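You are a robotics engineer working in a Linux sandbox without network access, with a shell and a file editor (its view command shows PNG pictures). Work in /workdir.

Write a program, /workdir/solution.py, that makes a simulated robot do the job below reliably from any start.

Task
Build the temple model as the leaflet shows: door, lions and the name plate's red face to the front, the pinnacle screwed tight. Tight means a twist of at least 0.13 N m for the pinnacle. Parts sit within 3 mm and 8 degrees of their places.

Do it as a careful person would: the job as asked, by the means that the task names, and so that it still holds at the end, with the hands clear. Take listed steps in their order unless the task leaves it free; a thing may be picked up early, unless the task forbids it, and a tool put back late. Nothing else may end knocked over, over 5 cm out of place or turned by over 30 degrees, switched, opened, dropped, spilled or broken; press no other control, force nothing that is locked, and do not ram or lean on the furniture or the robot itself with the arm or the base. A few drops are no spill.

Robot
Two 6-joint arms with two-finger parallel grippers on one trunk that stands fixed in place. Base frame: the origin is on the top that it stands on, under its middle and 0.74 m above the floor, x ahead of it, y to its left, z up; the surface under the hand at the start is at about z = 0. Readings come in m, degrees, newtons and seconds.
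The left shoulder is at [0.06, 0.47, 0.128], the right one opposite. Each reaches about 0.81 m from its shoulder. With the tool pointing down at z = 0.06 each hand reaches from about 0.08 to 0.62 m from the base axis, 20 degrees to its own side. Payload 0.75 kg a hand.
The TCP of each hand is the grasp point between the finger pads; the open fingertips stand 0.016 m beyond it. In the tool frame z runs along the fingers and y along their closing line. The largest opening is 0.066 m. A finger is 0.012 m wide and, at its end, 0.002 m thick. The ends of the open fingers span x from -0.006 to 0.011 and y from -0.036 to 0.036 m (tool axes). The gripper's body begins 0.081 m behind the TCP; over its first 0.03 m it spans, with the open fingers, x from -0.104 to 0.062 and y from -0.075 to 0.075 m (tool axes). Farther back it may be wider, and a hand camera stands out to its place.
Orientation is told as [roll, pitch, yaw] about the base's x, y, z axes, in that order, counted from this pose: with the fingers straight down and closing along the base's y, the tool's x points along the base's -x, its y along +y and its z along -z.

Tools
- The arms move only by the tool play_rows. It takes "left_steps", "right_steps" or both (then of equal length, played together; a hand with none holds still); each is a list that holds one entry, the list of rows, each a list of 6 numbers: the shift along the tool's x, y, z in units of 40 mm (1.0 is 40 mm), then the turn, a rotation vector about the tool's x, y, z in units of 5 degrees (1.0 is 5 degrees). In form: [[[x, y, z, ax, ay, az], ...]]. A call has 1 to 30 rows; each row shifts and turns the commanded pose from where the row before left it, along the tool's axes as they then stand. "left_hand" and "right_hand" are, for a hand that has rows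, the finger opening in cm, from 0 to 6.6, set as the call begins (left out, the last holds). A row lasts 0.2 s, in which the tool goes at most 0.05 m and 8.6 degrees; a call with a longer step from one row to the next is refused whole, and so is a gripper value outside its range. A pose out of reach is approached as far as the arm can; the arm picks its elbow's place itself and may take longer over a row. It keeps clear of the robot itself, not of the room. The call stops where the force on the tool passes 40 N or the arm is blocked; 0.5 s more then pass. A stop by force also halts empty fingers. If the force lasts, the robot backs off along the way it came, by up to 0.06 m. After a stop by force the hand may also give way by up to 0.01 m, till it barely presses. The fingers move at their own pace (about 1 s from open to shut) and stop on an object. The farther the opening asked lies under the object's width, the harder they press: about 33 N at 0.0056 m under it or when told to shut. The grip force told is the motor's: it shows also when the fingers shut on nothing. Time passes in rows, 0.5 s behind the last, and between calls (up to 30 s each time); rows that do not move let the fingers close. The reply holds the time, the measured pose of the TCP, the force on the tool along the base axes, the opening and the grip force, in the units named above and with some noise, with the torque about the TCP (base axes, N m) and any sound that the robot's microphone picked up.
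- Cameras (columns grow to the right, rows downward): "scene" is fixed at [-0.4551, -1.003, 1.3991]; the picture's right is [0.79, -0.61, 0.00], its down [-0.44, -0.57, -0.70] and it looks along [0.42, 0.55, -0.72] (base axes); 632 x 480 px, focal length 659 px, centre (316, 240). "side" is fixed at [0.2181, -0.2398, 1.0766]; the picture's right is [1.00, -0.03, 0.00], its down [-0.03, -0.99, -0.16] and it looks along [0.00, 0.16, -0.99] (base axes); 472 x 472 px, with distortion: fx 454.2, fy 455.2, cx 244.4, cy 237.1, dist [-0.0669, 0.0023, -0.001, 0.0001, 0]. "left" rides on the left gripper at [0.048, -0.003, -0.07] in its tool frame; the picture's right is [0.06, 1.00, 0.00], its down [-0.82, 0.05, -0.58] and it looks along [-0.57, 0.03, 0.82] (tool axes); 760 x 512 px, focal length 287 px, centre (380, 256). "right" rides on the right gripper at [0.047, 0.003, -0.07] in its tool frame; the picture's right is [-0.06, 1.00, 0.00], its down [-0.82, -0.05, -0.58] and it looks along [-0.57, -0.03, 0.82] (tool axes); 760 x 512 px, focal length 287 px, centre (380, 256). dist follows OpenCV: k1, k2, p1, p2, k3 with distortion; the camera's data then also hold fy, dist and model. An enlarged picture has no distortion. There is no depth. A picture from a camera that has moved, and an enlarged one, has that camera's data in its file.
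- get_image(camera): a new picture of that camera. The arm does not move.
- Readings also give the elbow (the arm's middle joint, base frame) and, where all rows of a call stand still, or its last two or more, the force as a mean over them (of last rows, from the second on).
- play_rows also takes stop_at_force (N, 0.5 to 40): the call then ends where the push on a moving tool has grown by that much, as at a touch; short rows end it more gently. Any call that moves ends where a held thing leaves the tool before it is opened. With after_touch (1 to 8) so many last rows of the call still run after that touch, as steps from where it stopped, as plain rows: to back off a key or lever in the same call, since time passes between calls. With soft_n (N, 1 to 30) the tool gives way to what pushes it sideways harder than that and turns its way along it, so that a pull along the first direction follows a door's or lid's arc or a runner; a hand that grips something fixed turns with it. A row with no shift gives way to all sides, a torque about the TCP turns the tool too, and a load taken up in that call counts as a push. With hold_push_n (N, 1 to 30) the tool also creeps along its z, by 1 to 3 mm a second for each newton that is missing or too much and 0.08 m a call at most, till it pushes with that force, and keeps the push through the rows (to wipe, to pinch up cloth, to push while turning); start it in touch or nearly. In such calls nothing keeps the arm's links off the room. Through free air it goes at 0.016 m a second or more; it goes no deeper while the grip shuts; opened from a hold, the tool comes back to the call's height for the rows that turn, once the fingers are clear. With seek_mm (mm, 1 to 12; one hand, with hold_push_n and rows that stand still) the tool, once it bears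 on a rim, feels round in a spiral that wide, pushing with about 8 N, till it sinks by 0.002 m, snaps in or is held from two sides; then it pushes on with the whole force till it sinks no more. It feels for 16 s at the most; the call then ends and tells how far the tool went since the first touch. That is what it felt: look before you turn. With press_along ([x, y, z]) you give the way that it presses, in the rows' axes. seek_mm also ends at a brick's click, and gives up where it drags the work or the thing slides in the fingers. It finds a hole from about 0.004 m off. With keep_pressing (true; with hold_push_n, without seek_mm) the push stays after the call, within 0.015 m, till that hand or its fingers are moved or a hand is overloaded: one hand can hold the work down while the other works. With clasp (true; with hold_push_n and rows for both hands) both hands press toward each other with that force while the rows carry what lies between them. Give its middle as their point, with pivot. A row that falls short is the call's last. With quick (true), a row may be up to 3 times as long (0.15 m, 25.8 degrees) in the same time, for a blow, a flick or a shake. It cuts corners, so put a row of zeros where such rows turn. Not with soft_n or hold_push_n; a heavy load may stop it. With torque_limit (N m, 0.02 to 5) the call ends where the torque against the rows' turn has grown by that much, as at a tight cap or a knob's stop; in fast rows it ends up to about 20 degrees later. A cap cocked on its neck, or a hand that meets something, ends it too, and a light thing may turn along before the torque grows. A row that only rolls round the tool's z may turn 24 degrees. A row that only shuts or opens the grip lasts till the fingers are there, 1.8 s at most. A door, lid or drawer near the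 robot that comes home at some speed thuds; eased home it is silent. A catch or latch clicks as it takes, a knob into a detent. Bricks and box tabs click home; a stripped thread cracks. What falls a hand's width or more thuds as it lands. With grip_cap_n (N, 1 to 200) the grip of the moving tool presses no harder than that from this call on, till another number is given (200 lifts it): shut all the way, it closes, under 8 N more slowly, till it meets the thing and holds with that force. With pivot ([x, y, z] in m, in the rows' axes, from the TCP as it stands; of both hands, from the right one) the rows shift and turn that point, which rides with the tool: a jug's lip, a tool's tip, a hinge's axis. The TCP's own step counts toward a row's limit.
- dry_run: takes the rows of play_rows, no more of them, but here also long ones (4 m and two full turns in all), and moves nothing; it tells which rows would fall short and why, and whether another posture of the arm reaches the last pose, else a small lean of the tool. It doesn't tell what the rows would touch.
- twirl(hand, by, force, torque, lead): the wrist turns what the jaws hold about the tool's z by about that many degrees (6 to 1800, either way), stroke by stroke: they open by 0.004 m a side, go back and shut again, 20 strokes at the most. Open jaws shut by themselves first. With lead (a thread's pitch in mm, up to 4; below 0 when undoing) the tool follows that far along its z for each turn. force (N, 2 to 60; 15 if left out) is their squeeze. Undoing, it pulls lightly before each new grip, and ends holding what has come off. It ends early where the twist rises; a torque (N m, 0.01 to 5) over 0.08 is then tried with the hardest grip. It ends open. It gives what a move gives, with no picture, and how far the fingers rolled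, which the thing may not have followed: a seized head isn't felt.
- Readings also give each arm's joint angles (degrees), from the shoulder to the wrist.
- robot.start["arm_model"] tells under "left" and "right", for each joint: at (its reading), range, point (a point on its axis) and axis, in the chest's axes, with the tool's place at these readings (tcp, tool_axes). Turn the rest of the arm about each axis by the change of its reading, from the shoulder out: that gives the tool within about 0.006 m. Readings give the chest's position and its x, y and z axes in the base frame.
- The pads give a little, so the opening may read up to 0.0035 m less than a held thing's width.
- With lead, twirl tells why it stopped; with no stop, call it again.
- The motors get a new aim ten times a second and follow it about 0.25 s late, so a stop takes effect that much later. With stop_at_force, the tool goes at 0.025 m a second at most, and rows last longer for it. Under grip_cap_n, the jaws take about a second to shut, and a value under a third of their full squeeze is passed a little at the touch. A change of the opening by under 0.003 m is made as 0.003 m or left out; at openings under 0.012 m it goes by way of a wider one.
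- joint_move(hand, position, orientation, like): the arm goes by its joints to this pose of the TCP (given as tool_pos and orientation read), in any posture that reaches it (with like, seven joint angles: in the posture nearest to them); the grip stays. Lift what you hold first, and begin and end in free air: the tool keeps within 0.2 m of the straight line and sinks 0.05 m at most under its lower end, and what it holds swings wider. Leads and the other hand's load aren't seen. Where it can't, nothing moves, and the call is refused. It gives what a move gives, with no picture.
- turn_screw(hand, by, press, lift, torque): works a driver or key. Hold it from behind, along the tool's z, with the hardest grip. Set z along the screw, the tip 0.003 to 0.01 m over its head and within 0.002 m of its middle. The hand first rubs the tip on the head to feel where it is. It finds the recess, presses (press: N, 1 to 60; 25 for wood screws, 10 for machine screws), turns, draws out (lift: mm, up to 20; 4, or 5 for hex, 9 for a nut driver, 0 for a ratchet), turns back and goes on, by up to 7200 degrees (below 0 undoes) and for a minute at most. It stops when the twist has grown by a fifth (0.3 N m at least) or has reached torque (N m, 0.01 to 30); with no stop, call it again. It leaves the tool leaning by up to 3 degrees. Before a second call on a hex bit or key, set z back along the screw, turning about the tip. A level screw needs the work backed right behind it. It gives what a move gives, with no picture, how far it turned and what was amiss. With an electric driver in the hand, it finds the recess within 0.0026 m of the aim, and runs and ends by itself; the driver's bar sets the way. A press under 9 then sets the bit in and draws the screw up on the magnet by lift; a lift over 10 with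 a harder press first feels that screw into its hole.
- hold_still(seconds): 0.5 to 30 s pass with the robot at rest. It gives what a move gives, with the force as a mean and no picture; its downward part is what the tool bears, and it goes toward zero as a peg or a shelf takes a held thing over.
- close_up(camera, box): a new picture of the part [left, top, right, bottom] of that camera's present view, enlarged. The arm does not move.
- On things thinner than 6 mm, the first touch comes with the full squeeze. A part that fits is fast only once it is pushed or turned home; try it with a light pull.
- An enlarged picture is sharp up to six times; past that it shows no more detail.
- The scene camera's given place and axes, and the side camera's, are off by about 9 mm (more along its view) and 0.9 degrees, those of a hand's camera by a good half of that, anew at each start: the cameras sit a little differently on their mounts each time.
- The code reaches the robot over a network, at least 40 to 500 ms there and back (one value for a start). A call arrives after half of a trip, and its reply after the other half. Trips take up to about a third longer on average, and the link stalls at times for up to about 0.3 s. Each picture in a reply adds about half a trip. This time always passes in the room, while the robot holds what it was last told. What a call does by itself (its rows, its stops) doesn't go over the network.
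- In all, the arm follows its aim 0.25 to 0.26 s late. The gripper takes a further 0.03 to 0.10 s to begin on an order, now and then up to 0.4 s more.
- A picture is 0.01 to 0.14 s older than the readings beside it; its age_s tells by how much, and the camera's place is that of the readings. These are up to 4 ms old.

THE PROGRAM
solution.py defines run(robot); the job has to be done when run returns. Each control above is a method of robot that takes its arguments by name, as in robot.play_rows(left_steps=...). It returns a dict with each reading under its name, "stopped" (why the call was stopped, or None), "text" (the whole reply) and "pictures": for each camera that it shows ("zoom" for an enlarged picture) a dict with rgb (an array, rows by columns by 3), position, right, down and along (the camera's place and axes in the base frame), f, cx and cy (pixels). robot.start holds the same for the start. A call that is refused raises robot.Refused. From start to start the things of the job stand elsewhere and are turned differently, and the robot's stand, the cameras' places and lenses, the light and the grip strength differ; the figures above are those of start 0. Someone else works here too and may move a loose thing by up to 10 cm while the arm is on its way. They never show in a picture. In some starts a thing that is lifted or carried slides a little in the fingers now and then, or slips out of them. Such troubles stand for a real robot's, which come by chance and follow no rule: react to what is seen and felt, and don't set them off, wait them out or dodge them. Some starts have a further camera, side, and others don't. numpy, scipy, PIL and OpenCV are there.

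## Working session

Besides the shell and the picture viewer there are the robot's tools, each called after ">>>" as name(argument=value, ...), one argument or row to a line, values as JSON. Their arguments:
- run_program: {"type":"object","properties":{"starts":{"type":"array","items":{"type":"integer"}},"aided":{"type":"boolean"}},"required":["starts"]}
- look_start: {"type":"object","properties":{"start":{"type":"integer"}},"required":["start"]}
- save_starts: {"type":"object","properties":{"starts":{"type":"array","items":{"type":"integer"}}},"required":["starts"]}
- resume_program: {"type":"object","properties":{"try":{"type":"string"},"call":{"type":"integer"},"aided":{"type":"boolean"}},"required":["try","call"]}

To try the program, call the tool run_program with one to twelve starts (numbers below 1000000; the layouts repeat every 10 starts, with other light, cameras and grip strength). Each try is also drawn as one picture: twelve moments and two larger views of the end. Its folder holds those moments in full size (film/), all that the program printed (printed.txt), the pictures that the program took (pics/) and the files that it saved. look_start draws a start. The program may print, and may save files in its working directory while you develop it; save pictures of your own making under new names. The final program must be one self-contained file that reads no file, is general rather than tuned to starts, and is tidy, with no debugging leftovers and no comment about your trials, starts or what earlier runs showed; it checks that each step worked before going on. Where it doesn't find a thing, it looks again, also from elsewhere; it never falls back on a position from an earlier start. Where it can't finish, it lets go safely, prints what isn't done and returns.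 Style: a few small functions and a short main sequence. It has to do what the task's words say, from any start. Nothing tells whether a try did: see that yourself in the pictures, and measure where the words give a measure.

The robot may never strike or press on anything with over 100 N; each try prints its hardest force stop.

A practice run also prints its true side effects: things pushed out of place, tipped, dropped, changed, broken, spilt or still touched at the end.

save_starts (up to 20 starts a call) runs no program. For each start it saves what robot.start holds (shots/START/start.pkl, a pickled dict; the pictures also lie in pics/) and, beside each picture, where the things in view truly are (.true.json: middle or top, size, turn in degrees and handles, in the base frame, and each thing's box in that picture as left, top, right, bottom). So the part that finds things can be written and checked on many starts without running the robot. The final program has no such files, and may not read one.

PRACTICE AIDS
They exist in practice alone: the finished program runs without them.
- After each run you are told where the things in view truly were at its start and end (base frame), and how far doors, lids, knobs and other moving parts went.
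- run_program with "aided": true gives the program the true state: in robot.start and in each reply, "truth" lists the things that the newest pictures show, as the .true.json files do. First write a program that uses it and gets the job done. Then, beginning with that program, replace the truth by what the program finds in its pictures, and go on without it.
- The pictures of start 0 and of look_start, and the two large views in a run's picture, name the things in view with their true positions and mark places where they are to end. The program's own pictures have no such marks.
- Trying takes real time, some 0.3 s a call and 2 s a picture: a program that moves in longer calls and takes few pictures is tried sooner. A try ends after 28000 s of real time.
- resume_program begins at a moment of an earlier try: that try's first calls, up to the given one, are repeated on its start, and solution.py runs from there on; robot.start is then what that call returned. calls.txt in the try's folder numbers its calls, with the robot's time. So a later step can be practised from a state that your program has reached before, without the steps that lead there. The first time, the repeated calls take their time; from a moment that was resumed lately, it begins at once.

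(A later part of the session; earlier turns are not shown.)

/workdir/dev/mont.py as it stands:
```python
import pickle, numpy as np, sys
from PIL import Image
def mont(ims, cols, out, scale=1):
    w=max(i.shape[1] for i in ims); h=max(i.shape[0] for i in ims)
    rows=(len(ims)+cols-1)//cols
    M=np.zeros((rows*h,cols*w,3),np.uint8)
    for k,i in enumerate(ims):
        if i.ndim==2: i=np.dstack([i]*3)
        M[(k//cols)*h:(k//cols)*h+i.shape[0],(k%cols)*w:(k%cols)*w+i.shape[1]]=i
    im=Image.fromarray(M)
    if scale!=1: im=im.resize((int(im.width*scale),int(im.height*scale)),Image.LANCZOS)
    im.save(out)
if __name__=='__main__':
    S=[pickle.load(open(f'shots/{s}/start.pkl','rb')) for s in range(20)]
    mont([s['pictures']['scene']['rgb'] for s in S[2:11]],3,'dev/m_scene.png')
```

```bash
cd /workdir; cat dev/src/c_vision.py dev/src/d_kin.py
```

```text
# ---------------------------------------------------------------- fitting shapes to pictures

def camera_pose(data):
    u, _, v = np.linalg.svd(np.c_[data['right'], data['down'], data['along']])
    return pose(np.array(data['position']) * 1000, u @ v)


def carried(frame, lever):
    """Takes a twist in a frame's axes to one in the room's axes, at a point this far from the frame's origin."""
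    return np.block([[frame, np.cross(frame.T, lever).T], [0 * frame, frame]])


def doubt(shifts, turns, frame=np.eye(3), lever=(0, 0, 0)):
    """The covariance of a pose that may shift (mm) and turn (degrees) in a frame."""
    A = carried(frame, lever)
    return A @ np.diag(np.r_[np.ones(3) * shifts, np.ones(3) * turns * DEG] ** 2) @ A.T


class Body:
    """A shape at a pose in the room."""

    def __init__(self, shape, T, kind=None):
        self.shape, self.T, self.kind = shape, T, kind

    @property
    def middle(self):
        return apply(self.T, self.shape.middle)


class View:
    """A hand camera's picture, with the arm's angles and the shapes that rode before the lens."""

    def __init__(self, data, arm, q):
        self.rgb = np.asarray(data['rgb'], np.float32)
        self.f, self.centre = data['f'], np.array([data['cx'], data['cy']]) - 0.5
        self.size = np.array(self.rgb.shape[1::-1])
        self.arm, self.q, self.riders = arm, q, arm.riders()
        self.refresh()

    def refresh(self):
        """Takes up the arm's latest calibration."""
        self.T, tool = self.arm.camera(self.q), self.arm.tool(self.q)
        self.blind = [Body(shape, tool @ T) for shape, T in self.riders]

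    def local(self, points):
        return (points - self.T[:3, 3]) @ self.T[:3, :3]

    def project(self, points):
        local = self.local(points)
        return local[..., :2] / np.maximum(local[..., 2:], 1) * self.f + self.centre

    def scale(self, point):
        """Pixels for each millimetre there."""
        local = self.local(point)
        return self.f / np.sqrt(norm(local) * max(local[2], 20))

    def sees(self, points, screens):
        pixels = self.project(points)
        seen = ((pixels > 3) & (pixels < self.size - 4)).all(-1) & (self.local(points)[:, 2] > 10)
        seen[seen] = ~hidden(self.T[:3, 3], points[seen], screens)
        return seen


def hidden(eye, points, screens):
    found = np.zeros(len(points), bool)
    ray = unit(points - eye)
    for body in screens:
        near = ~found & (norm(np.cross(ray, body.middle - eye), axis=1) < body.shape.reach)
        if near.any():
            back = inv(body.T)
            found[near] = body.shape.hides(apply(back, eye), apply(back, points[near]))
    return found


def visible_edges(shape, eye, pitch):
    """Points and directions on the edges that show from the eye, in the shape's frame."""
    rows = shape.edges
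    sight = unit(eye - rows[:, :3])
    face1, face2 = (sight * rows[:, 6:9]).sum(1), (sight * rows[:, 9:12]).sum(1)
    crease = ((rows[:, 6:9] * rows[:, 9:12]).sum(1) < 0.8) & (np.minimum(face1, face2) > 0.08)
    rim = face1 * face2 < 0
    length = rows[:, 12] * np.sqrt(1.001 - (sight * rows[:, 3:6]).sum(1) ** 2)
    keep = (crease | rim) & (spread(len(rows)) < length / pitch)
    keep[keep] = ~shape.hides(eye, rows[keep, :3])
    rows, sight, rim = rows[keep], sight[keep], rim[keep]
    both = rows[:, 6:9] + rows[:, 9:12]
    outward = np.cross(sight, rows[:, 3:6])
    outward = unit(np.where(rim[:, None], outward * np.sign((outward * both).sum(1))[:, None], both))
    return rows[:, :3] + rows[:, 13:14] * (outward - both), rows[:, 3:6]


def outline(view, body, screens, spacing):
    """The body's visible edges: places in the room, pixels, and normals in the picture."""
    eye = apply(inv(body.T), view.T[:3, 3])
    points, along = visible_edges(body.shape, eye, spacing / view.scale(body.middle))
    points, along = apply(body.T, points), along @ body.T[:3, :3].T
    seen = view.sees(points, [b for b in [*view.blind, *screens] if b is not body])
    pixels = view.project(points[seen])
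    return points[seen], pixels, unit(view.project(points[seen] + 0.1 * along[seen]) - pixels)[:, ::-1] * (1, -1)


def edge_offsets(view, pixels, normals, reach):
    """How far along each normal the picture's edge lies (pixels), and how clear it is (0 to 1)."""
    step = max(0.7, reach / 10)
    count = int(reach / step) + 2
    offsets = np.arange(-count, count + 1) * step
    line = pixels[:, None] + normals[:, None] * offsets[:, None]
    aside = normals[:, None, ::-1] * (1, -1)
    profile = np.mean([cv2.remap(view.rgb, (line + k * aside).astype(np.float32), None, cv2.INTER_LINEAR,
                                 borderMode=cv2.BORDER_REPLICATE) for k in (-3, -1.5, 0, 1.5, 3)], axis=0)
    slope = norm(profile[:, 2:] - profile[:, :-2], axis=2) / (profile[:, 1:-1].mean(2) + 60)
    before, here, after = slope[:, :-2], slope[:, 1:-1], slope[:, 2:]
    peak = (here >= before) & (here > after)
    clear = here ** 2 / (here ** 2 + 0.09 ** 2)
    merit = peak * clear * here ** 0.3 * np.exp(-(offsets[2:-2] / reach) ** 2 * 1.5)
    best = np.arange(len(pixels)), merit.argmax(1)
    fine = (after - before)[best] / (4 * here - 2 * before - 2 * after + 1e-9)[best]
    return offsets[2:-2][best[1]] + np.clip(fine, -0.5, 0.5) * step, (peak * clear)[best]


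def edge_terms(view, body, screens, reach_mm):
    """Normal equations for the body's twist from one view, and for each edge point whether it was found."""
    scale = view.scale(body.middle)
    points, pixels, normals = outline(view, body, screens, np.clip(body.shape.reach * scale / 40, 3, 7))
    if len(points) < 5:
        return np.zeros((6, 6)), np.zeros(6), np.zeros(0)
    reach = max(2.0, reach_mm * scale)
    offsets, clear = edge_offsets(view, pixels, normals, reach)
    local = view.local(points)
    pull = np.c_[normals, -(normals * local[:, :2]).sum(1) / local[:, 2]] * (view.f / local[:, 2:]) @ view.T[:3, :3].T
    J = np.c_[pull, np.cross(points - body.T[:3, 3], pull)]
    weight = clear / (1 + (offsets / (0.3 * reach)) ** 2) ** 2 / np.hypot(0.8, 0.2 * scale) ** 2 * min(1, 45 / len(points))
    return J.T @ (J * weight[:, None]), J.T @ (offsets * weight), clear * (np.abs(offsets) < max(1.0, 0.3 * scale))


def fit(views, body, screens, covariance, reach=2.5):
    """Moves the body till its edges lie on the pictures' edges; returns the share of them that were found."""
    first, prior = body.T, inv(covariance)
    for distance in np.geomspace(reach, 0.55, 5 + int(1.5 * reach)):
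        H, g, found = zip(*[edge_terms(view, body, screens, distance) for view in views])
        H, g, found = sum(H), sum(g), np.concatenate(found)
        body.T = nudged(body.T, 1.25 * np.linalg.solve(H + prior, g + prior @ gap(first, body.T)))
    return found.sum() / (len(found) + 8)


def fit_hard(views, body, screens, covariance, tries, good=0.68):
    """Fits again from poses round the best so far, till one matches well."""
    best = fit(views, body, screens, covariance, 4)
    for twist in RANDOM.multivariate_normal(np.zeros(6), covariance / 3, tries):
        if best > good:
            break
        trial = Body(body.shape, nudged(body.T, twist))
        match = fit(views, trial, screens, covariance, 5)
        if match > best:
            best, body.T = match, trial.T
    return best


# ---------------------------------------------------------------- kinematics

DOWN = np.diag([-1.0, 1, -1])
MOVING = [0, 1, 3, 4, 5, 6]


class Chain:
    """One arm's geometry; the left arm's angles are mirrored so that both share the formulas."""

    def __init__(self, start, hand):
        model = start['arm_model'][hand]
        points = np.array(model['point'])[MOVING] * 1000
        self.sign = np.where([1, 0, 0, 1, 0, 1], np.sign(model['axis'][0][2]), 1.0)
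        self.limits = np.sort(np.array(model['range'])[MOVING] * self.sign[:, None] * DEG)
        self.shoulder = np.array(start['chest position']) * 1000 + points[1]
        upper = points[2] - points[1]
        self.upper, self.fore = norm(upper), norm(points[4] - points[2])
        self.tool = norm(np.array(model['tcp']) * 1000 - points[4])
        self.bend = np.arctan2(upper @ np.cross(model['axis'][1], UP), upper[2]) - model['at'][1] * DEG

    def frames(self, q):
        """Points on the six axes, the axes, and the tool's pose."""
        R, p, points, axes = np.eye(3), self.shoulder, [], []
        upper = self.upper * np.array([np.sin(self.bend), 0, np.cos(self.bend)])
        links = (0 * UP, upper, 0 * UP, self.fore * UP, 0 * UP, self.tool * UP)
        for angle, axis, link in zip(q, np.eye(3)[[2, 1, 1, 2, 1, 2]], links):
            points.append(p)
            axes.append(R @ axis)
            R = R @ rot(axis * angle)
            p = p + R @ link
        return np.array(points), np.array(axes), pose(p, R)

    def forward(self, q):
        return self.frames(q)[2]

    def jacobian(self, q, point=(0, 0, 0)):
        points, axes, T = self.frames(q)
        return np.c_[np.cross(axes, apply(T, point) - points), axes].T

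    def refine(self, q, T):
        """Angles near q that give the pose more exactly."""
        weight = np.array([1, 1, 1, 100, 100, 100])
        J = self.jacobian(q) * weight[:, None]
        return q + np.linalg.solve(J.T @ J + 10 * np.eye(6), J.T @ (gap(T, self.forward(q)) * weight))

    def inverse(self, T):
        """Angles with the elbow up, for one pose or an array of them; out of reach the arm is straight."""
        x, y, z = np.moveaxis(T[..., :3, 3] - self.tool * T[..., :3, 2] - self.shoulder, -1, 0)
        span = np.clip(np.sqrt(x * x + y * y + z * z), 50, self.upper + self.fore - 0.001)
        lean, waist = np.arctan2(np.hypot(x, y), z), np.arctan2(y, x)
        upper = lean - np.arccos((span ** 2 + self.upper ** 2 - self.fore ** 2) / (2 * span * self.upper))
        fore = lean + np.arccos((span ** 2 + self.fore ** 2 - self.upper ** 2) / (2 * span * self.fore))
        cw, sw, cf, sf = np.cos(waist), np.sin(waist), np.cos(fore), np.sin(fore)
        axes = np.array([[cw * cf, sw * cf, -sf], [-sw, cw, 0 * cw], [cw * sf, sw * sf, cf]])
        R = np.einsum('ij...,...jk->ik...', axes, T[..., :3, :3])
        return np.stack([waist, upper - self.bend, fore - upper + self.bend, np.arctan2(R[1, 2], R[0, 2]),
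                         np.arccos(np.clip(R[2, 2], -1, 1)), np.arctan2(R[2, 1], -R[2, 0])], -1)

    def levers(self, q):
        """Gravity's lever on each joint (m)."""
        _, shoulder, elbow, roll, pitch, _ = np.moveaxis(q, -1, 0)
        sf, cf, zero = np.sin(shoulder + elbow), np.cos(shoulder + elbow), 0 * roll
        return np.stack([zero, self.upper * np.sin(shoulder + self.bend) + self.fore * sf, self.fore * sf,
                         -self.tool * sf * np.sin(pitch) * np.sin(roll),
                         self.tool * (cf * np.sin(pitch) + sf * np.cos(pitch) * np.cos(roll)), zero], -1) / 1000

    def strain(self, q):
        """How awkward a posture is: 0 is easy, infinite is too near a limit or a singular pose."""
        elbow, roll, pitch = (q[..., 2] - self.bend) / DEG, np.abs(q[..., 3]) / DEG, q[..., 4] / DEG
        slack = np.minimum(q - self.limits[:, 0], self.limits[:, 1] - q).min(-1) / DEG
        cost = np.maximum(0, 34 - elbow) / 10 + np.maximum(0, 30 - pitch) / 15 + np.maximum(0, 15 - slack) / 10
        return np.where((elbow > 13) & (elbow < 140) & (pitch > 14) & (roll < 100) & (slack > 5), cost, np.inf)


def read_pose(reply, hand):
    R = Rotation.from_euler('xyz', reply[hand + '_orientation'], degrees=True).as_matrix() @ DOWN
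    return pose(np.array(reply[hand + '_tool_pos']) * 1000, R)
```

```bash
cd /workdir; cat dev/src/e_arm.py dev/src/f_scene.py
```

```text
# ---------------------------------------------------------------- one arm

SAG = np.array([0, -2.4, -1.4, -2.4, -1.3, 0]) * DEG
FRICTION = np.array([0.11, 0.08, 0.3, 0.14, 0.15, 0.16]) * DEG
LOAD_FRICTION = np.array([0, 1.42, 0, 0, 0, 0]) * DEG
SCATTER = 0.12 * DEG
SUBSETS = np.array(list(itertools.product((0, 1), repeat=6))[1:], float)
OPEN = 66


class Trouble(Exception):
    """A step did not work."""


class Arm:
    """Angles q are those that the motors read; poses are true ones, by way of the calibration.

    The calibration holds 6 joint offsets, 6 joints' flex, the camera's twist on its mount and the stand's twist."""

    SPREAD = np.r_[np.array([1, 1, 1, 3, 3, 3, 0.01, 1.2, 1.2, 1, 1, 0.01]) * DEG, 4, 4, 5, np.full(3, 0.5 * DEG),
                   1.5, 1.5, 1.5, np.full(3, 0.25 * DEG)]

    def __init__(self, robot, hand):
        self.robot, self.hand, self.chain = robot, hand, Chain(robot.start, hand)
        self.mount = inv(read_pose(robot.start, hand)) @ camera_pose(robot.start['pictures'][hand])
        self.lens = {key: robot.start['pictures'][hand][key] for key in ('f', 'cx', 'cy')}
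        self.errors, self.lead, self.load = np.zeros(24), np.zeros((2, 6)), None
        self.read(robot.start)
        self.aim, self.synced = self.q, False

    def read(self, reply):
        rough = np.array(reply[self.hand + '_joint angles'])[MOVING] * DEG * self.chain.sign
        self.q = self.chain.refine(rough, read_pose(reply, self.hand))
        self.width = reply[self.hand + '_width'] * 1000
        self.reply = reply

    # -------- calibrated kinematics

    @property
    def stand(self):
        return nudged(pose(self.chain.shoulder), self.errors[18:]) @ pose(-self.chain.shoulder)

    def true_angles(self, q):
        return q + self.errors[:6] + self.errors[6:12] * self.chain.levers(q)

    def tool(self, q=None):
        return self.stand @ self.chain.forward(self.true_angles(self.q if q is None else q))

    @property
    def eye(self):
        """The camera's pose in the tool's frame."""
        return nudged(self.mount, self.errors[12:18])

    def camera(self, q):
        return self.tool(q) @ self.eye

    def solve(self, T):
        q = self.chain.inverse(inv(self.stand) @ T)
        return 2 * q - self.true_angles(q)

    def sensitivity(self, q, point):
        """The twist, about a point, that each calibration value gives to the camera."""
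        points, axes, T = self.chain.frames(self.true_angles(q))
        joints = np.c_[np.cross(axes, point - points), axes].T
        mount = carried(T[:3, :3], point - apply(T, self.eye[:3, 3]))
        return np.c_[joints, joints * self.chain.levers(q), mount, carried(np.eye(3), point - self.chain.shoulder)]

    def riders(self):
        held = [(self.load.shape, self.load.T)] if self.load else []
        return [(fingers(round(self.width)), np.eye(4))] + held

    # -------- pictures

    def snap(self, points=None, margin=8):
        """A picture, enlarged on the points of the room if any are given."""
        if points is None:
            data = self.robot.get_image(camera=self.hand)['pictures'][self.hand]
        else:
            data = self.robot.close_up(camera=self.hand, box=self.frame(points, margin))['pictures']['zoom']
        return View(data, self, self.chain.refine(self.q, camera_pose(data) @ inv(self.mount)))

    def frame(self, points, margin):
        local = apply(inv(self.camera(self.q)), points)
        centre, depth = np.array([self.lens['cx'], self.lens['cy']]), np.maximum(local[:, 2:], 20)
        pixels, pad = local[:, :2] / depth * self.lens['f'] + centre, margin / depth * self.lens['f']
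        low, high = np.clip((pixels - pad).min(0), 0, 2 * centre), np.clip((pixels + pad).max(0), 0, 2 * centre)
        half = centre * max(1 / 6, *((high - low) / 2 / centre))
        middle = np.clip((low + high) / 2, half, 2 * centre - half)
        return [int(round(v)) for v in (*(middle - half), *(middle + half))]

    # -------- motion

    def command(self, q, way):
        """The motors' aim that brings the joints to q when they move this way (-1 to 1)."""
        levers = self.chain.levers(q)
        down, up = self.lead + np.outer((-1, 1), FRICTION + LOAD_FRICTION * np.abs(levers))
        return q + SAG * levers + (up + down) / 2 + way * (up - down) / 2

    def sync(self):
        """Sets the commanded pose anew, in free air."""
        self.aim = self.command(self.q, 0)
        T = self.chain.forward(self.aim)
        angles = Rotation.from_matrix(T[:3, :3] @ DOWN).as_euler('xyz', degrees=True)
        like = np.insert(self.aim * self.chain.sign / DEG, 2, 0)
        self.read(self.robot.joint_move(hand=self.hand, position=(T[:3, 3] / 1000).tolist(),
                                        orientation=angles.tolist(), like=like.tolist()))
        self.synced = True

    def play(self, aims, **options):
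        """Sends the motors through these aims, a row each; False if the robot stopped on the way."""
        rows = []
        for aim in aims:
            step = inv(self.chain.forward(self.aim)) @ self.chain.forward(aim)
            parts = int(max(norm(step[:3, 3]) / 46, norm(rotvec(step[:3, :3])) / DEG / 8.2)) + 1
            poses = [self.chain.forward(q) for q in np.linspace(self.aim, aim, parts + 1)]
            steps = [inv(a) @ b for a, b in zip(poses, poses[1:])]
            rows += [np.r_[s[:3, 3] / 40, rotvec(s[:3, :3]) / DEG / 5].round(6).tolist() for s in steps]
            self.aim = aim
        for first in range(0, len(rows), 30):
            self.read(self.robot.play_rows(**{self.hand + '_steps': [rows[first:first + 30]]}, **options))
            if self.reply['stopped']:
                self.aim, self.synced = self.q, False
                return False
        return True

    def follow(self, path, speed=32.0, free=True, **options):
        """Goes through joint angles at up to so many mm a row. A free arm comes to rest at the end and learns its friction."""
        path = np.vstack([self.q] + [np.linspace(a, b, 7)[1:] for a, b in zip([self.q, *path], path)])
        poses = [self.chain.forward(q) for q in path]
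        steps = np.array([gap(a, b) for a, b in zip(poses, poses[1:])])
        length = np.r_[0, np.cumsum(np.maximum(norm(steps[:, :3], axis=1) / speed, norm(steps[:, 3:], axis=1) / DEG / 7) + 1e-6)]
        count = int(length[-1] + min(1.5, 2 * length[-1])) + 1
        pace = np.minimum(1, (np.minimum(np.arange(count), np.arange(count)[::-1]) + 0.7) / 2.2)
        marks = np.r_[0, np.cumsum(pace)] / pace.sum() * length[-1]
        goals = np.array([np.interp(marks, length, column) for column in path.T]).T
        ways = np.clip(np.diff(goals, axis=0) / (0.04 * DEG), -1, 1)
        aims = [self.command(q, way) for q, way in zip(goals[1:], ways)]
        if not self.play(aims + aims[-1:] + [self.command(path[-1], 0)] * free, **options):
            return False
        if free:
            self.learn(path[-1], ways[-1])
        return True

    def learn(self, goal, way):
        self.lead += 0.3 * np.clip(goal - self.q, -0.5 * DEG, 0.5 * DEG) * np.array([way <= -1, way >= 1])

    def line(self, T, start=None):
        """Joint angles along the straight way to a pose."""
        start = self.tool() if start is None else start
        twist = gap(T, start)
        shares = np.linspace(0, 1, int(norm(twist[:3]) / 12 + norm(twist[3:]) / DEG / 6) + 2)[1:]
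        return self.solve(np.array([nudged(start, twist * share) for share in shares]))

    def settle(self, T, point, tolerance, tries=10):
        """Nudges as few joints as will do till a point of the tool is where the pose has it."""
        for _ in range(tries):
            error = gap(T @ pose(point), self.tool() @ pose(point)) / tolerance
            if norm(error) < 1:
                return True
            J = self.chain.jacobian(self.true_angles(self.q), point) / tolerance[:, None] * SUBSETS[:, None]
            steps = np.linalg.solve(J.transpose(0, 2, 1) @ J + np.eye(6) / (3 * DEG) ** 2, J.transpose(0, 2, 1) @ error[:, None])
            left = ((error - (J @ steps)[..., 0]) ** 2).sum(1) + (J ** 2).sum((1, 2)) * SCATTER ** 2 * 0.6
            step = steps[left.argmin(), :, 0]
            goal, way = self.q + step, np.sign(step.round(6))
            pulse = self.command(goal, np.where(way == 0, (0, -0.4, 0, 0, 0, 0), way))
            if not self.play([pulse, pulse, self.command(goal, 0)]):
                return False
            self.learn(goal, way)
        return False

    def grip(self, width, rows=1, **options):
        self.play([self.aim] * rows, **{self.hand + '_hand': round(min(width, OPEN) / 10, 2)}, **options)


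# ---------------------------------------------------------------- what stands where

ON_TABLE = doubt((4, 4, 0.05), (0.05, 0.05, 10))
WALL = 740


def spheres(a, b, radius):
    points = np.linspace(a, b, int(norm(np.subtract(b, a)) / radius * 2) + 2)
    return np.c_[points, np.full(len(points), radius)]


def from_segment(cloud, a, b):
    along = np.clip((cloud[:, :3] - a) @ (b - a) / norm(b - a) ** 2, 0, 1)
    return norm(cloud[:, :3] - a - np.outer(along, b - a), axis=1) - cloud[:, 3]


class Sighting:
    """A body's pose as one picture has it, in the camera's frame, and how well."""

    def __init__(self, view, body, screens, landmark):
        H, g, _ = edge_terms(view, body, screens, 0.55)
        covariance = inv(H + inv(doubt(10, 10)))
        T, ray = nudged(body.T, covariance @ g), body.middle - view.T[:3, 3]
        blur = 0.12 / min(body.shape.reach, 60)
        covariance += doubt(0.15, 0.06 + blur / DEG, lever=T[:3, 3] - body.middle)
        covariance[:3, :3] += np.outer(ray, ray) * blur ** 2
        self.weight = np.linalg.cholesky(inv(covariance)).T
        self.arm, self.q, self.T, self.landmark = view.arm, view.q, inv(view.T) @ T, landmark

    def terms(self):
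        """The weighted miss, and how it changes with the landmark's twist and with the arm's calibration."""
        frame = self.arm.camera(self.q) if self.landmark else self.arm.eye
        seen = frame @ self.T
        if self.landmark:
            return self.weight @ gap(seen, self.landmark.T), self.weight, -self.weight @ self.arm.sensitivity(self.q, seen[:3, 3])
        R = self.arm.tool(self.q)[:3, :3]
        weight, J = self.weight @ carried(R, (0, 0, 0)), np.zeros((6, 24))
        J[:, 12:18] = carried(np.eye(3), -frame[:3, 3])
        return weight @ gap(seen, np.eye(4)), None, -weight @ J


class Scene:
    """The things on the table, and the sightings from which they and the arms' calibrations are reckoned."""

    def __init__(self, arms):
        self.arms, self.things, self.sightings = arms, [], []

    def add(self, kind, T, covariance=ON_TABLE):
        body = Body(kind.shape, T, kind)
        body.expected, body.prior = T, inv(covariance)
        self.things.append(body)
        return body

    def move(self, body, T, covariance=ON_TABLE):
        """A thing that has been moved begins anew as a landmark."""
        self.things.remove(body)
        return self.add(body.kind, T, covariance)

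    def adjust(self, rounds=2):
        """Least squares over the calibrations and the landmarks, with little weight on stray sightings."""
        marks = list(dict.fromkeys(s.landmark for s in self.sightings if s.landmark))
        span = {arm: np.arange(24) + 24 * k for k, arm in enumerate(self.arms)}
        span.update({mark: np.arange(6) + 48 + 6 * k for k, mark in enumerate(marks)})
        for _ in range(rounds):
            H = block_diag(*[np.diag(Arm.SPREAD ** -2)] * 2, *[mark.prior for mark in marks])
            g = H @ np.concatenate([-arm.errors for arm in self.arms] + [gap(mark.expected, mark.T) for mark in marks])
            for sighting in self.sightings:
                miss, by_mark, by_arm = sighting.terms()
                at, J = span[sighting.arm], by_arm
                if sighting.landmark:
                    at, J = np.r_[at, span[sighting.landmark]], np.c_[J, by_mark]
                sighting.miss = norm(miss)
                trust = 1 / np.sqrt(1 + miss @ miss / 16)
                H[np.ix_(at, at)] += trust * J.T @ J
                g[at] += trust * J.T @ miss
            step = np.linalg.solve(H, g)
            for arm in self.arms:
                arm.errors = arm.errors + step[span[arm]]
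            for mark in marks:
                mark.T = nudged(mark.T, step[span[mark]])

    def other(self, arm):
        return self.arms[arm is self.arms[0]]

    def obstacles(self, arm, without=(), alone=False):
        """Spheres (x, y, z, radius) on all that this arm has to keep clear of; alone, the other arm is taken to be away."""
        fixed = [spheres((0, 0, 20), (0, 0, 40), 52), spheres((0, 0, 60), (-150, 0, 560), 40)]
        fixed += [spheres(a.chain.shoulder * (1, 1, 0) - (100, 0, 0), a.chain.shoulder * (1, 1, 0), 115) for a in self.arms]
        if not alone:
            points, _, T = self.other(arm).chain.frames(self.other(arm).q)
            fixed += [spheres(points[1], points[2], 60), spheres(points[2], points[4], 60),
                      spheres(points[4], apply(T, (0, 0, -90)), 112)]
        clouds = [apply(b.T, b.shape.cloud) for b in self.things if b not in without]
        return np.vstack(fixed + [np.c_[cloud, np.zeros(len(cloud))] for cloud in clouds])


def clearance(arm, q, width, cloud, load=None, enough=40, floor=True):
    """How far the arm stays from the table, the wall and the obstacles. Only the fingers and the load may come close."""
    points, _, T = arm.chain.frames(arm.true_angles(q))
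    T = arm.stand @ T
    high = cloud[cloud[:, 2] + cloud[:, 3] > min(points[2, 2], points[4, 2]) - 55 - enough]
    least = min(enough, from_segment(high, points[2], points[4]).min(initial=np.inf) - 55)
    local = (cloud[:, :3] - T[:3, 3]) @ T[:3, :3]
    solids = [(s, 0) for s in fingers(round(width)).solids] + [(s, 6) for s in GRIPPER_BODY] + [(load, 0)] * bool(load)
    close = norm(local - (0, 0, -80), axis=1) - cloud[:, 3] < 200 + enough
    local, radii = local[close], cloud[close, 3]
    for solid, berth in solids:
        corners = apply(T, solid.points)
        near = norm(local - solid.middle, axis=1) - radii < solid.reach + enough
        gaps = -solid.depth(local[near]) - radii[near]
        least = min(least, min(corners[:, 2].min() if floor else np.inf, WALL - corners[:, 0].max(), gaps.min(initial=np.inf)) - berth)
    return least
```

```bash
cd /workdir; cat dev/src/g_plan.py dev/src/i_work.py
```

```text
# ---------------------------------------------------------------- planning

SIGHT = rot([0, -12 * DEG, 0])


@functools.lru_cache(None)
def grasps_of(kind):
    """Tool poses in the part's frame, the part's width at each, and the lean of each."""
    rows = []
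    for point, angles, width in kind.grips:
        for angle, lean in itertools.product(angles, np.array([0, 8, -8, 16, -16, 25, -25, 35, -35, 44, -44, 50, -50, 58, -58]) * DEG):
            R = rot(UP * angle * DEG) @ DOWN @ rot([0, lean, 0])
            rows.append((pose(point + UP * 2.5 * abs(np.sin(2 * lean)) - R @ PADS, R), width))
    return np.array([T for T, _ in rows]), np.array([width for _, width in rows])


def backed(T, distance):
    return T @ pose((0, 0, -distance))


def standoff(kind):
    """How far the hand backs off from a grasp to be clear of the part."""
    return kind.shape.size[2] - kind.grips[0][0][2] + 28


def held_solid(kind, T):
    return Solid(apply(T, kind.hull.points))


class Moves:
    """The cost of holding a part at each of some poses, for each arm and grasp; the room is consulted on demand."""

    def __init__(self, scene, body, poses, rise):
        self.scene, self.body, self.poses, self.rise = scene, body, np.array(poses), rise
        self.grasps, self.widths = grasps_of(body.kind)
        tools = self.poses[:, None] @ self.grasps
        lean = np.arccos(np.clip(-tools[..., 2, 2], -1, 1)) / DEG
        self.cost = np.array([self.strain(arm, tools) for arm in scene.arms]) + np.where(lean < 62, (lean / 30) ** 2, np.inf)
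        self.known = np.isinf(self.cost)
        self.clouds = [scene.obstacles(arm, [body], alone=True) for arm in scene.arms]

    def stations(self, arm, tools):
        return [arm.solve(T) for T in (tools, lifted(tools, self.rise), backed(tools, standoff(self.body.kind)))]

    def strain(self, arm, tools):
        at, above, near = self.stations(arm, tools)
        leap = np.maximum(np.abs(above - at), np.abs(near - at)).max(-1) > 40 * DEG
        return np.where(leap, np.inf, arm.chain.strain(at) + (arm.chain.strain(above) + arm.chain.strain(near)) / 4)

    def confirm(self, a, p, g):
        """Adds the cost of coming near other things; True if that was known before."""
        if self.known[a, p, g]:
            return True
        arm, cloud, width, kind = self.scene.arms[a], self.clouds[a], self.widths[g], self.body.kind
        at, above, near = self.stations(arm, self.poses[p] @ self.grasps[g])
        own = apply(self.poses[p], kind.shape.cloud)
        tight = clearance(arm, at, width + 10, np.vstack([cloud, np.c_[own, np.zeros(len(own))]]))
        around = min(clearance(arm, q, width + 12, cloud[cloud[:, 2] > self.poses[p][2, 3] + 8], floor=False) for q in (at, above, near))
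        self.cost[a, p, g] += np.inf if min(tight, around) < 0.5 else max(0, 8 - around) / 4
        self.known[a, p, g] = True
        return False


def free_spots(scene, body, around, radius):
    """Places on the table with room for the part and for the fingers."""
    grid = np.mgrid[-radius:radius + 1:35, -radius:radius + 1:35].reshape(2, -1).T + around[:2]
    grid = grid[(grid[:, 0] > 70) & (grid[:, 0] < 600) & (np.abs(grid[:, 1]) < 520)]
    cloud = np.vstack([scene.obstacles(arm, [body], alone=True)[::3] for arm in scene.arms])
    cloud = cloud[cloud[:, 2] - cloud[:, 3] < 120]
    room = np.array([(norm(cloud[:, :2] - spot, axis=1) - cloud[:, 3]).min() for spot in grid])
    return grid[room > norm(body.shape.size[:2]) / 2 + 22]


def plan_move(scene, body, goals, rise, stopovers=()):
    """The arm, the grasp and the pose of the next move: to a goal, or to a stopover from which a goal is in reach."""
    here, there = Moves(scene, body, [body.T], 25), Moves(scene, body, goals, rise)
    via = Moves(scene, body, stopovers, 25) if len(stopovers) else None
    while True:
        last = there.cost.min(1)
        total, legs = here.cost[:, 0] + last, []
        if via:
            onward = via.cost + last[:, None]
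            detour = via.cost + onward.min((0, 2))[:, None] + 4
            total = here.cost[:, 0] + np.minimum(last, detour.min(1))
        a, g = np.unravel_index(total.argmin(), total.shape)
        if np.isinf(total[a, g]):
            return None
        b, h = a, g
        if via and detour[a, :, g].min() < last[a, g]:
            spot = detour[a, :, g].argmin()
            b, h = np.unravel_index(onward[:, spot].argmin(), total.shape)
            legs = [(via, a, spot, g), (via, b, spot, h)]
        legs += [(there, b, there.cost[b, :, h].argmin(), h), (here, a, 0, g)]
        if all(moves.confirm(*index) for moves, *index in legs):
            return scene.arms[a], g, legs[0][0].poses[legs[0][2]], legs[0][0] is there


def hoisted(arm, q, height, pull):
    """The posture with the tool at least this high, drawn toward the shoulder as far as that takes."""
    T = arm.tool(q)
    inward = unit((arm.chain.shoulder - T[:3, 3]) * (1, 1, 0))
    T = lifted(T, max(0, height - T[2, 3]))
    options = arm.solve(np.array([pose(inward * d) @ T for d in range(pull, pull + 200, 15)]))
    easy = (arm.chain.strain(options) < 2.5) & (np.abs(options - q).max(1) < 90 * DEG)
    return options[easy.argmax()] if easy.any() else q - (0, (height - arm.tool(q)[2, 3] > 0) * 12 * DEG, 0, 0, 0, 0)


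def plan_route(scene, arm, goal):
    """Postures that lead to the goal over and around all things, or None."""
    cloud, load = scene.obstacles(arm), arm.load and held_solid(arm.load.kind, arm.load.T)
    ends = [(arm.tool(q)[:3, 3], clearance(arm, q, arm.width, cloud, load)) for q in (arm.q, goal)]

    def is_free(q):
        at = arm.tool(q)[:3, 3]
        need = min(25, *[room - 3 + 0.15 * norm(at - end) for end, room in ends])
        return clearance(arm, q, arm.width, cloud, load, need) >= need

    hangs = 16 if load is None else max(16, load.points[:, 2].max())
    for height, pull in sorted(itertools.product(range(100, 341, 40), (0, 70, 140)), key=sum):
        path = [arm.q, hoisted(arm, arm.q, height + hangs, pull), hoisted(arm, goal, height + hangs, pull), goal]
        trial = [q for a, b in zip(path, path[1:]) for q in np.linspace(a, b, int(norm((b - a) * (5, 5, 4, 2, 2, 1)) * 5) + 2)[1:]]
        if all(is_free(trial[k]) for k in spread(len(trial)).argsort()[::-1]):
            return path[1:]
    return None


def viewpoints(arm, target, distance, lowest=35, count=600):
    """Postures in which the camera has the target before it, clear of the fingers, and where the camera then is."""
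    angles = RANDOM.uniform((-180, 90 + lowest, -180), (180, 178, 180), (count, 3))
    R = Rotation.from_euler('ZYZ', angles, degrees=True).as_matrix()
    eyes = target - R[:, :, 2] * RANDOM.uniform(distance, 1.4 * distance, (count, 1))
    T = np.tile(np.eye(4), (count, 1, 1))
    T[:, :3, :3] = R @ SIGHT.T
    T[:, :3, 3] = eyes - T[:, :3, :3] @ arm.eye[:3, 3]
    q = arm.solve(T)
    usable = (arm.chain.strain(q) < 3) & (T[:, 2, 2] < -0.3)
    return q[usable], eyes[usable]


# ---------------------------------------------------------------- moving about and looking

PARKED = {'left': pose((300, 540, 260), DOWN), 'right': pose((300, -540, 260), DOWN)}


def go(scene, arm, goal, alone=True):
    """Takes the arm to a posture; the other arm first gets out of the way."""
    if alone:
        park(scene, scene.other(arm))
    for _ in range(3):
        if not arm.synced:
            arm.sync()
        path = plan_route(scene, arm, goal)
        if path is None:
            raise Trouble('no free way for the %s arm' % arm.hand)
        if arm.follow(path):
            return
    raise Trouble('the %s arm was stopped: %s' % (arm.hand, arm.reply['stopped']))


def park(scene, arm):
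    if norm(gap(PARKED[arm.hand], arm.tool())[:3]) > 80:
        go(scene, arm, arm.solve(PARKED[arm.hand]), alone=False)


def visible_share(scene, arm, q, body):
    eye, tool = arm.camera(q)[:3, 3], arm.tool(q)
    points = apply(body.T, visible_edges(body.shape, apply(inv(body.T), eye), body.shape.reach / 6)[0])
    screens = [b for b in scene.things if b is not body] + [Body(shape, tool @ T) for shape, T in arm.riders()]
    return 1 - hidden(eye, points, screens).mean()


def face(scene, arm, body, distance, liking=None, lowest=35, alone=True):
    """Takes the arm where its camera sees the body well; liking gives each posture and eye a further cost."""
    q, eyes = viewpoints(arm, body.middle, distance, lowest)
    cost = arm.chain.strain(q) / 2 + norm((q - arm.q) * (1.5, 1.5, 1.5, 1, 1, 0.7), axis=1) + (liking(q, eyes) if liking else 0)
    cloud = scene.obstacles(arm, alone=alone)
    for k in cost.argsort()[:60]:
        if clearance(arm, q[k], arm.width, cloud) > 35 and visible_share(scene, arm, q[k], body) > 0.65:
            go(scene, arm, q[k], alone)
            return True
    return False


def sight(scene, view, body, covariance, reach=2.5, least=0.5):
    """Fits a thing in a picture; where it matches, the scene learns from it."""
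    screens, seen = [b for b in scene.things if b is not body], Body(body.shape, body.T)
    if fit([view], seen, screens, covariance, reach) < least:
        return False
    scene.sightings.append(Sighting(view, seen, screens, body))
    scene.adjust()
    view.refresh()
    return True


def see_fingers(scene, arm):
    """Finds the camera's place on the hand from where the fingertips show."""
    view = arm.snap(apply(arm.tool(), fingertips(arm.width).edges[:, :3]), 10)
    view.blind, tips = [], Body(fingertips(arm.width), arm.tool(view.q))
    if fit([view], tips, [], doubt(5, 0.4, lever=tips.T[:3, 3] - view.T[:3, 3]), 8) < 0.55:
        return False
    scene.sightings.append(Sighting(view, tips, [], None))
    scene.adjust()
    return True


# ---------------------------------------------------------------- taking and setting down

ROUGH = np.array([1.3, 1.3, 1.5, 2 * DEG, 2 * DEG, 2.5 * DEG])
FINE = np.array([0.4, 0.4, 2.0, 1.3 * DEG, 1.3 * DEG, 1 * DEG])


def held_pose(arm):
    return arm.tool() @ arm.load.T


def look_at_load(scene, arm, covariance, reach=2.5):
    """Measures how the part sits in the fingers; returns how well it matched."""
    view = arm.snap(apply(held_pose(arm), arm.load.shape.points), 6)
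    tool = arm.tool(view.q)
    view.blind, seen = view.blind[:1], Body(arm.load.shape, tool @ arm.load.T)
    match = fit([view], seen, [], covariance, reach)
    if match > 0.4:
        arm.load.T = inv(tool) @ seen.T
    return match


def in_fingers(arm, slide, swing):
    tool = arm.tool()
    return doubt((slide, 0.5, slide), (0.7, swing, 0.7), tool[:3, :3], held_pose(arm)[:3, 3] - apply(tool, PADS))


def take(scene, arm, body, grasp, width):
    go(scene, arm, arm.solve(backed(body.T @ grasp, standoff(body.kind) + 20)))
    if not sight(scene, arm.snap(apply(body.T, body.shape.points), 12), body, doubt((3, 3, 0.7), (0.5, 0.5, 5))):
        raise Trouble('the %s is not where it was' % body.kind.name)
    T = body.T @ grasp
    opening = {arm.hand + '_hand': min(width + 16, OPEN) / 10}
    arm.follow(arm.line(backed(T, 8)), 14, **opening)
    arm.settle(backed(T, 8), PADS, 1.5 * ROUGH)
    arm.follow(arm.line(T), 6)
    arm.settle(T, PADS, ROUGH)
    arm.grip(0)
    if abs(arm.width + 1.5 - width) > 3.5:
        raise Trouble('the fingers missed the %s' % body.kind.name)
    scene.things.remove(body)
    arm.load = Body(body.shape, inv(arm.tool()) @ body.T, body.kind)
    look_at_load(scene, arm, doubt((1.5, 1.5, 0.15), (0.7, 0.7, 2)))
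    arm.follow(arm.line(lifted(arm.tool(), 28)), 12)


def lower_by_shoulder(arm, T, height):
    """The posture from which the shoulder alone brings the tool down to the pose by that much, and that turn."""
    q = arm.solve(T)
    turn = np.eye(6)[1] * height / -arm.chain.jacobian(q, arm.load.T[:3, 3])[2, 1]
    return q - turn, turn


def enter(arm, rim):
    """One try at getting the part into its place from just above; returns where it came to rest, from the rim."""
    hover, turn = lower_by_shoulder(arm, rim @ inv(arm.load.T), 3.5)
    arm.follow(arm.line(arm.tool(hover)), 10)
    arm.settle(arm.tool(hover), arm.load.T[:3, 3], FINE)
    above = held_pose(arm)[2, 3] - rim[2, 3]
    arm.follow([arm.q + turn * (above + 5) / 3.5], 10, free=False)
    return gap(held_pose(arm), rim)


def let_go(scene, arm):
    kind, T = arm.load.kind, held_pose(arm)
    arm.grip(arm.width + 11)
    arm.load = None
    arm.follow(arm.line(backed(arm.tool(), standoff(kind))), 12)
    return T
```

```bash
cd /workdir; cat solution.py dev/lib.py dev/harness.py dev/show.py dev/fake.py
```

```text
import sys
sys.path.insert(0,'/workdir/dev')
exec(open('/workdir/dev/lib.py').read()); exec(open('/workdir/dev/harness.py').read())
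def setup(robot):
    arms=[Arm(robot,h) for h in('left','right')]; S=Scene(arms); th=robot.start['truth']
    for t in th:
        if t['name'] in NAMES and t['name']!='leaflet' and t['tilt']<20: S.add(NAMES[t['name']],truthT(t),doubt((1.5,1.5,.05),(.02,.02,.5 if t['name']=='temple base' else 3)))
    base=[b for b in S.things if b.kind is BASE][0]; S.add(LEAFLET,flat(625,base.T[1,3]-78))
    log([b.kind.name for b in S.things])
    for a in arms[::-1]:
        done=[]
        for n in range(7):
            face(S,a,base,200,lambda q,e:-3*np.minimum(1.2,np.min([norm((q-d)[:,3:]*(1.5,1.5,1),axis=1) for d in done+[a.q]],axis=0)))
            done.append(a.q); v=a.snap(apply(base.T,base.shape.points),25)
            if n==0: see_fingers(S,a); v.refresh()
            best=(0,None)
            if n<2:
                SAVE[0]=False
                for dx in np.mgrid[-24:25:12,-24:25:12].reshape(2,-1).T:
                    b=Body(base.shape,nudged(v.T,np.r_[0,0,0,v.T[:3,:2]@dx/250])@inv(v.T)@base.T); m=fit([v],b,[],doubt(10,3),6)
                    if m>best[0]: best=(m,b)
                SAVE[0]=True; b=best[1]; m=fit([v],b,[],doubt(10,3))
                if m>.6: S.sightings.append(Sighting(v,b,[],base)); S.adjust(3)
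            else: sight(S,v,base,doubt(3,1),4,.55)
        log(a.hand,a.errors[:6]/DEG,a.errors[12:18]/U6)
    return S,base
def put(S,base,kind,seat):
    for _ in range(3):
        body=min([b for b in S.things if b.kind is kind and not hasattr(b,'done')],key=lambda b:b.T[1,3]*-np.sign(seat[1,3]))
        goals=[base.T@seat@flat(0,0,0,k*2*np.pi/(kind.turns or 12)) for k in range(kind.turns or 12)]
        spots=[flat(*p,0,y*DEG) for p in free_spots(S,body,np.array([250,0]),210) for y in range(0,360//(kind.turns or 360),30)]
        t=time.time(); arm,g,goal,final=plan_move(S,body,goals,kind.goes_in+22,spots); G,W=grasps_of(kind)
        log('PLAN',kind.name,arm.hand,'lean',np.arccos(-G[g][2,2])/DEG,goal[:3,3],final,round(time.time()-t,1))
        rel=inv(base.T)@goal
        take(S,arm,body,G[g],W[g])
        go(S,arm,arm.solve(lifted(goal,(kind.goes_in if final else 0)+22)@inv(arm.load.T)))
        look_at_load(S,arm,in_fingers(arm,.5,1))
        if not final:
            arm.follow(arm.line(lifted(goal,-2.5)@inv(arm.load.T)),8,free=False); log(' down',gap(held_pose(arm),goal)/U6)
            T=let_go(S,arm); S.add(kind,flat(*T[:2,3],0,yaw_of(T))); continue
        sight(S,arm.snap(),base,doubt(1,.3),1.5); goal=base.T@rel
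        for k in range(6):
            e=enter(arm,lifted(goal,kind.goes_in))
            if e[2]<-2: break
        arm.follow(arm.line(lifted(goal,-4)@inv(arm.load.T)),5,free=False); log(' down',gap(held_pose(arm),goal)/U6,arm.reply[arm.hand+'_wrist_force'])
        look_at_load(S,arm,in_fingers(arm,1,2))
        T=let_go(S,arm); b=S.add(kind,T,doubt(2,2)); b.done=True
        sight(S,arm.snap(apply(b.T,b.shape.points),12),b,doubt(2,2)); log('PLACED',kind.name,gap(b.T,base.T@rel)/U6)
        return
def run(robot):
    robot=Counted(robot)
    try:
        S,base=setup(robot); checkpoint((S,base))
        for kind,seat in FRONT_ROW[:3]: put(S,base,kind,seat); checkpoint((S,base))
    except Exception:
        import traceback; log(traceback.format_exc())
# dev helpers: loads all the source parts into this namespace
import glob as _g, os, pickle, sys, time, json
for _f in sorted(_g.glob('/workdir/dev/src/*.py')):
    exec(compile(open(_f).read(), _f, 'exec'))
from mont import mont
np.set_printoptions(precision=2,suppress=True,linewidth=170)
def draw(view,bodies,screens=(),spacing=3,col=(0,255,0),scale=1):
    im=np.ascontiguousarray(view.rgb.astype(np.uint8))
    if scale!=1: im=cv2.resize(im,None,fx=scale,fy=scale,interpolation=cv2.INTER_CUBIC if scale>1 else cv2.INTER_AREA)
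    for b in bodies:
        _,px,_=outline(view,b,[o for o in list(bodies)+list(screens) if o is not b],spacing/scale)
        for u,v in (px+0.5)*scale-0.5: im[int(round(v)):int(round(v))+2,int(round(u))]=col
    return im
# dev harness: logging, overlays, checkpoints.  exec'd after lib
LOGF=open('log.txt','w'); N=[0]; T0=time.time(); NOW=[0]; PIC=[0]; U6=np.array([1,1,1,DEG,DEG,DEG])
def log(*a):
    print(f'[{N[0]} t={NOW[0]:.0f} r={time.time()-T0:.0f}]',*a,file=LOGF,flush=True)
class Counted:
    def __init__(s,r): s._r=r; s.start=r.start; s.Refused=r.Refused; s.truth={}
    def __getattr__(s,n):
        if n.startswith('_'): raise AttributeError(n)
        def call(**k):
            N[0]+=1
            try: r=getattr(s._r,n)(**k)
            except s.Refused as e: log('REFUSED',n,e); raise
            NOW[0]=r.get('t',NOW[0])
            if r.get('stopped'): log('STOPPED',n,r['stopped'])
            if 'truth' in r: s.truth=r['truth']
            t=r.get('text','')
            for line in t.split('\n'):
                if any(w in line.lower() for w in('sound','heard','thud','click','crack')): log('TEXT',line)
            if n=='twirl' or k.get('seek_mm'): log('TEXT',t)
            return r
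        return call
def wrap(owner,name,after):
    f=getattr(owner,name) if isinstance(owner,type) else owner[name]
    def g(*a,**k):
        n=N[0]; r=f(*a,**k); after(r,N[0]-n,*a,**k); return r
    setattr(owner,name,g) if isinstance(owner,type) else owner.__setitem__(name,g)
_fit=fit; KEEP=[]
def fit(views,body,screens,cov,reach=2.5):
    T=body.T; m=_fit(views,body,screens,cov,reach)
    if len(views)==1 and SAVE[0]:
        PIC[0]+=1; name=next((k.name for k in KINDS if k.shape is body.shape),'tips').replace(' ','_')
        log(f'  fit {PIC[0]} {name} {views[0].arm.hand} m={m:.2f}',gap(body.T,T)/U6)
        cv2.imwrite(f'fit_{PIC[0]:03d}_{name}.jpg',draw(views[0],[body],screens,4)[...,::-1],[1,85])
    return m
SAVE=[True]; KINDS=[BASE,STAIR,LION,STUPA,PLATE,*TOWER,BLOCK,LEAFLET]
wrap(Arm,'settle',lambda r,n,a,T,p,tol,**k:log('  settle',r,n,gap(T@pose(p),a.tool()@pose(p))/U6))
wrap(Arm,'grip',lambda r,n,a,w,*x,**k:log('  grip',round(w,1),'->',a.width,a.reply[a.hand+'_grasp_force']))
wrap(globals(),'enter',lambda r,n,a,*x,**k:log(' enter',r/U6,'F',a.reply[a.hand+'_wrist_force']))
wrap(globals(),'go',lambda r,n,s,a,q,*x,**k:log('  go',a.hand,n,a.tool()[:3,3].round(),'err',(a.q-q)/DEG))
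class Pk(pickle.Pickler):
    def persistent_id(s,o):
        if isinstance(o,Counted): return ('robot',0)
        for i,k in enumerate(KINDS):
            if o is k: return ('kind',i)
            if o is k.shape: return ('shape',i)
    def reducer_override(s,o):
        if isinstance(o,type) and globals().get(o.__name__) is o and o.__module__ in(__name__,'builtins','lib'): return (eval,('__import__("builtins").DEVNS["%s"]'%o.__name__,))
        return NotImplemented
import builtins; builtins.DEVNS=globals()
def checkpoint(obj,tag=''):
    with open(f'ck_{N[0]}.pkl','wb') as f: Pk(f).dump(obj)
    log('CHECKPOINT',N[0],tag)
def restore(path,robot):
    class Up(pickle.Unpickler):
        def persistent_load(s,p): return robot if p[0]=='robot' else KINDS[p[1]] if p[0]=='kind' else KINDS[p[1]].shape
    N[0]=int(path.split('_')[-1][:-4]); return Up(open(path,'rb')).load()
NAMES={'temple base':BASE,'stair':STAIR,'guardian lion':LION,'little stupa':STUPA,'name plate':PLATE,'slotted block':BLOCK,'leaflet':LEAFLET,**{k.name:k for k in TOWER}}
def truthT(t):
    k=NAMES[t['name']]
    return flat(t['centre'][0]*1000,t['centre'][1]*1000,5*(k is PLATE),(t['yaw']+90)*DEG)
import sys,glob,cv2,numpy as np
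sys.path.insert(0,'/workdir/dev')
from mont import mont
d=glob.glob(f'/workdir/runs/{sys.argv[1]}*')[0]; ims=[]
for n in sys.argv[2].split(','):
    for k in (range(int(n.split('-')[0]),int(n.split('-')[1])+1) if '-' in n else [int(n)]):
        for f in glob.glob(f'{d}/fit_{k:03d}_*'):
            im=cv2.imread(f)[...,::-1]; s=float(sys.argv[4]) if len(sys.argv)>4 else .7
            im=np.ascontiguousarray(cv2.resize(im,None,fx=s,fy=s,interpolation=cv2.INTER_AREA)); cv2.putText(im,str(k),(5,20),0,.7,(0,255,255),2); ims.append(im)
mont(ims,int(sys.argv[3]) if len(sys.argv)>3 else 3,'/workdir/dev/m.png')
# kinematic stand-in for the robot, to catch plain bugs
import sys,pickle,os,numpy as np
os.makedirs('/tmp/fk',exist_ok=True); os.chdir('/tmp/fk')
ns={'__name__':'solution'}; exec(open('/workdir/solution.py').read(),ns); globals().update({k:v for k,v in ns.items() if k!='__name__'})
st=pickle.load(open('/workdir/runs/010_start3/log.pkl','rb'))[0]
class R:
    class Refused(Exception): pass
    def __init__(s): s.start=st; s.T={h:read_pose(st,h) for h in('left','right')}; s.K={h:Chain(st,h) for h in s.T}; s.w={h:.066 for h in s.T}; s.t=0; s.M={h:inv(s.T[h])@camera_pose(st['pictures'][h]) for h in s.T}
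    def rep(s):
        r=dict(t=s.t,stopped=None,text='')
        for h,T in s.T.items():
            K=s.K[h]; q=K.inverse(T); q=q-SAG*K.levers(q); T=K.forward(q)
            r.update({h+'_tool_pos':T[:3,3]/1000,h+'_orientation':Rotation.from_matrix(T[:3,:3]@DOWN).as_euler('xyz',degrees=True),h+'_joint angles':np.insert(q*K.sign/DEG,2,0),h+'_width':s.w[h],h+'_grasp_force':0,h+'_wrist_force':[0,0,0]})
        return r
    def joint_move(s,hand,position,orientation,like): s.T[hand]=read_pose({'a_tool_pos':position,'a_orientation':orientation},'a'); return s.rep()
    def play_rows(s,**k):
        for h in s.T:
            if h+'_hand' in k: s.w[h]=k[h+'_hand']/100 or WIDTH[0]/1000
            for r in k.get(h+'_steps',[[]])[0]:
                r=np.array(r); assert norm(r[:3])<1.25 and norm(r[3:])<1.72; s.T[h]=s.T[h]@pose(r[:3]*40,rot(r[3:]*5*DEG)); s.t+=.2
        s.t+=.7; return s.rep()
    def get_image(s,camera,key=None):
        C=read_pose(s.rep(),camera)@s.M[camera]; return dict(pictures={key or camera:{**st['pictures'][camera],'position':C[:3,3]/1000,'right':C[:3,0],'down':C[:3,1],'along':C[:3,2]}})
    def close_up(s,camera,box): return s.get_image(camera,'zoom')
WIDTH=[22]; ns['_fit']=lambda *a:.9
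ns['Sighting']=lambda *a:None; Scene.adjust=lambda *a:None; ns['checkpoint']=lambda *a:None
_t=ns['take']
def tk(S,a,b,g,w): WIDTH[0]=w; return _t(S,a,b,g,w)
ns['take']=tk
run(R()); print(open('log.txt').read())
```

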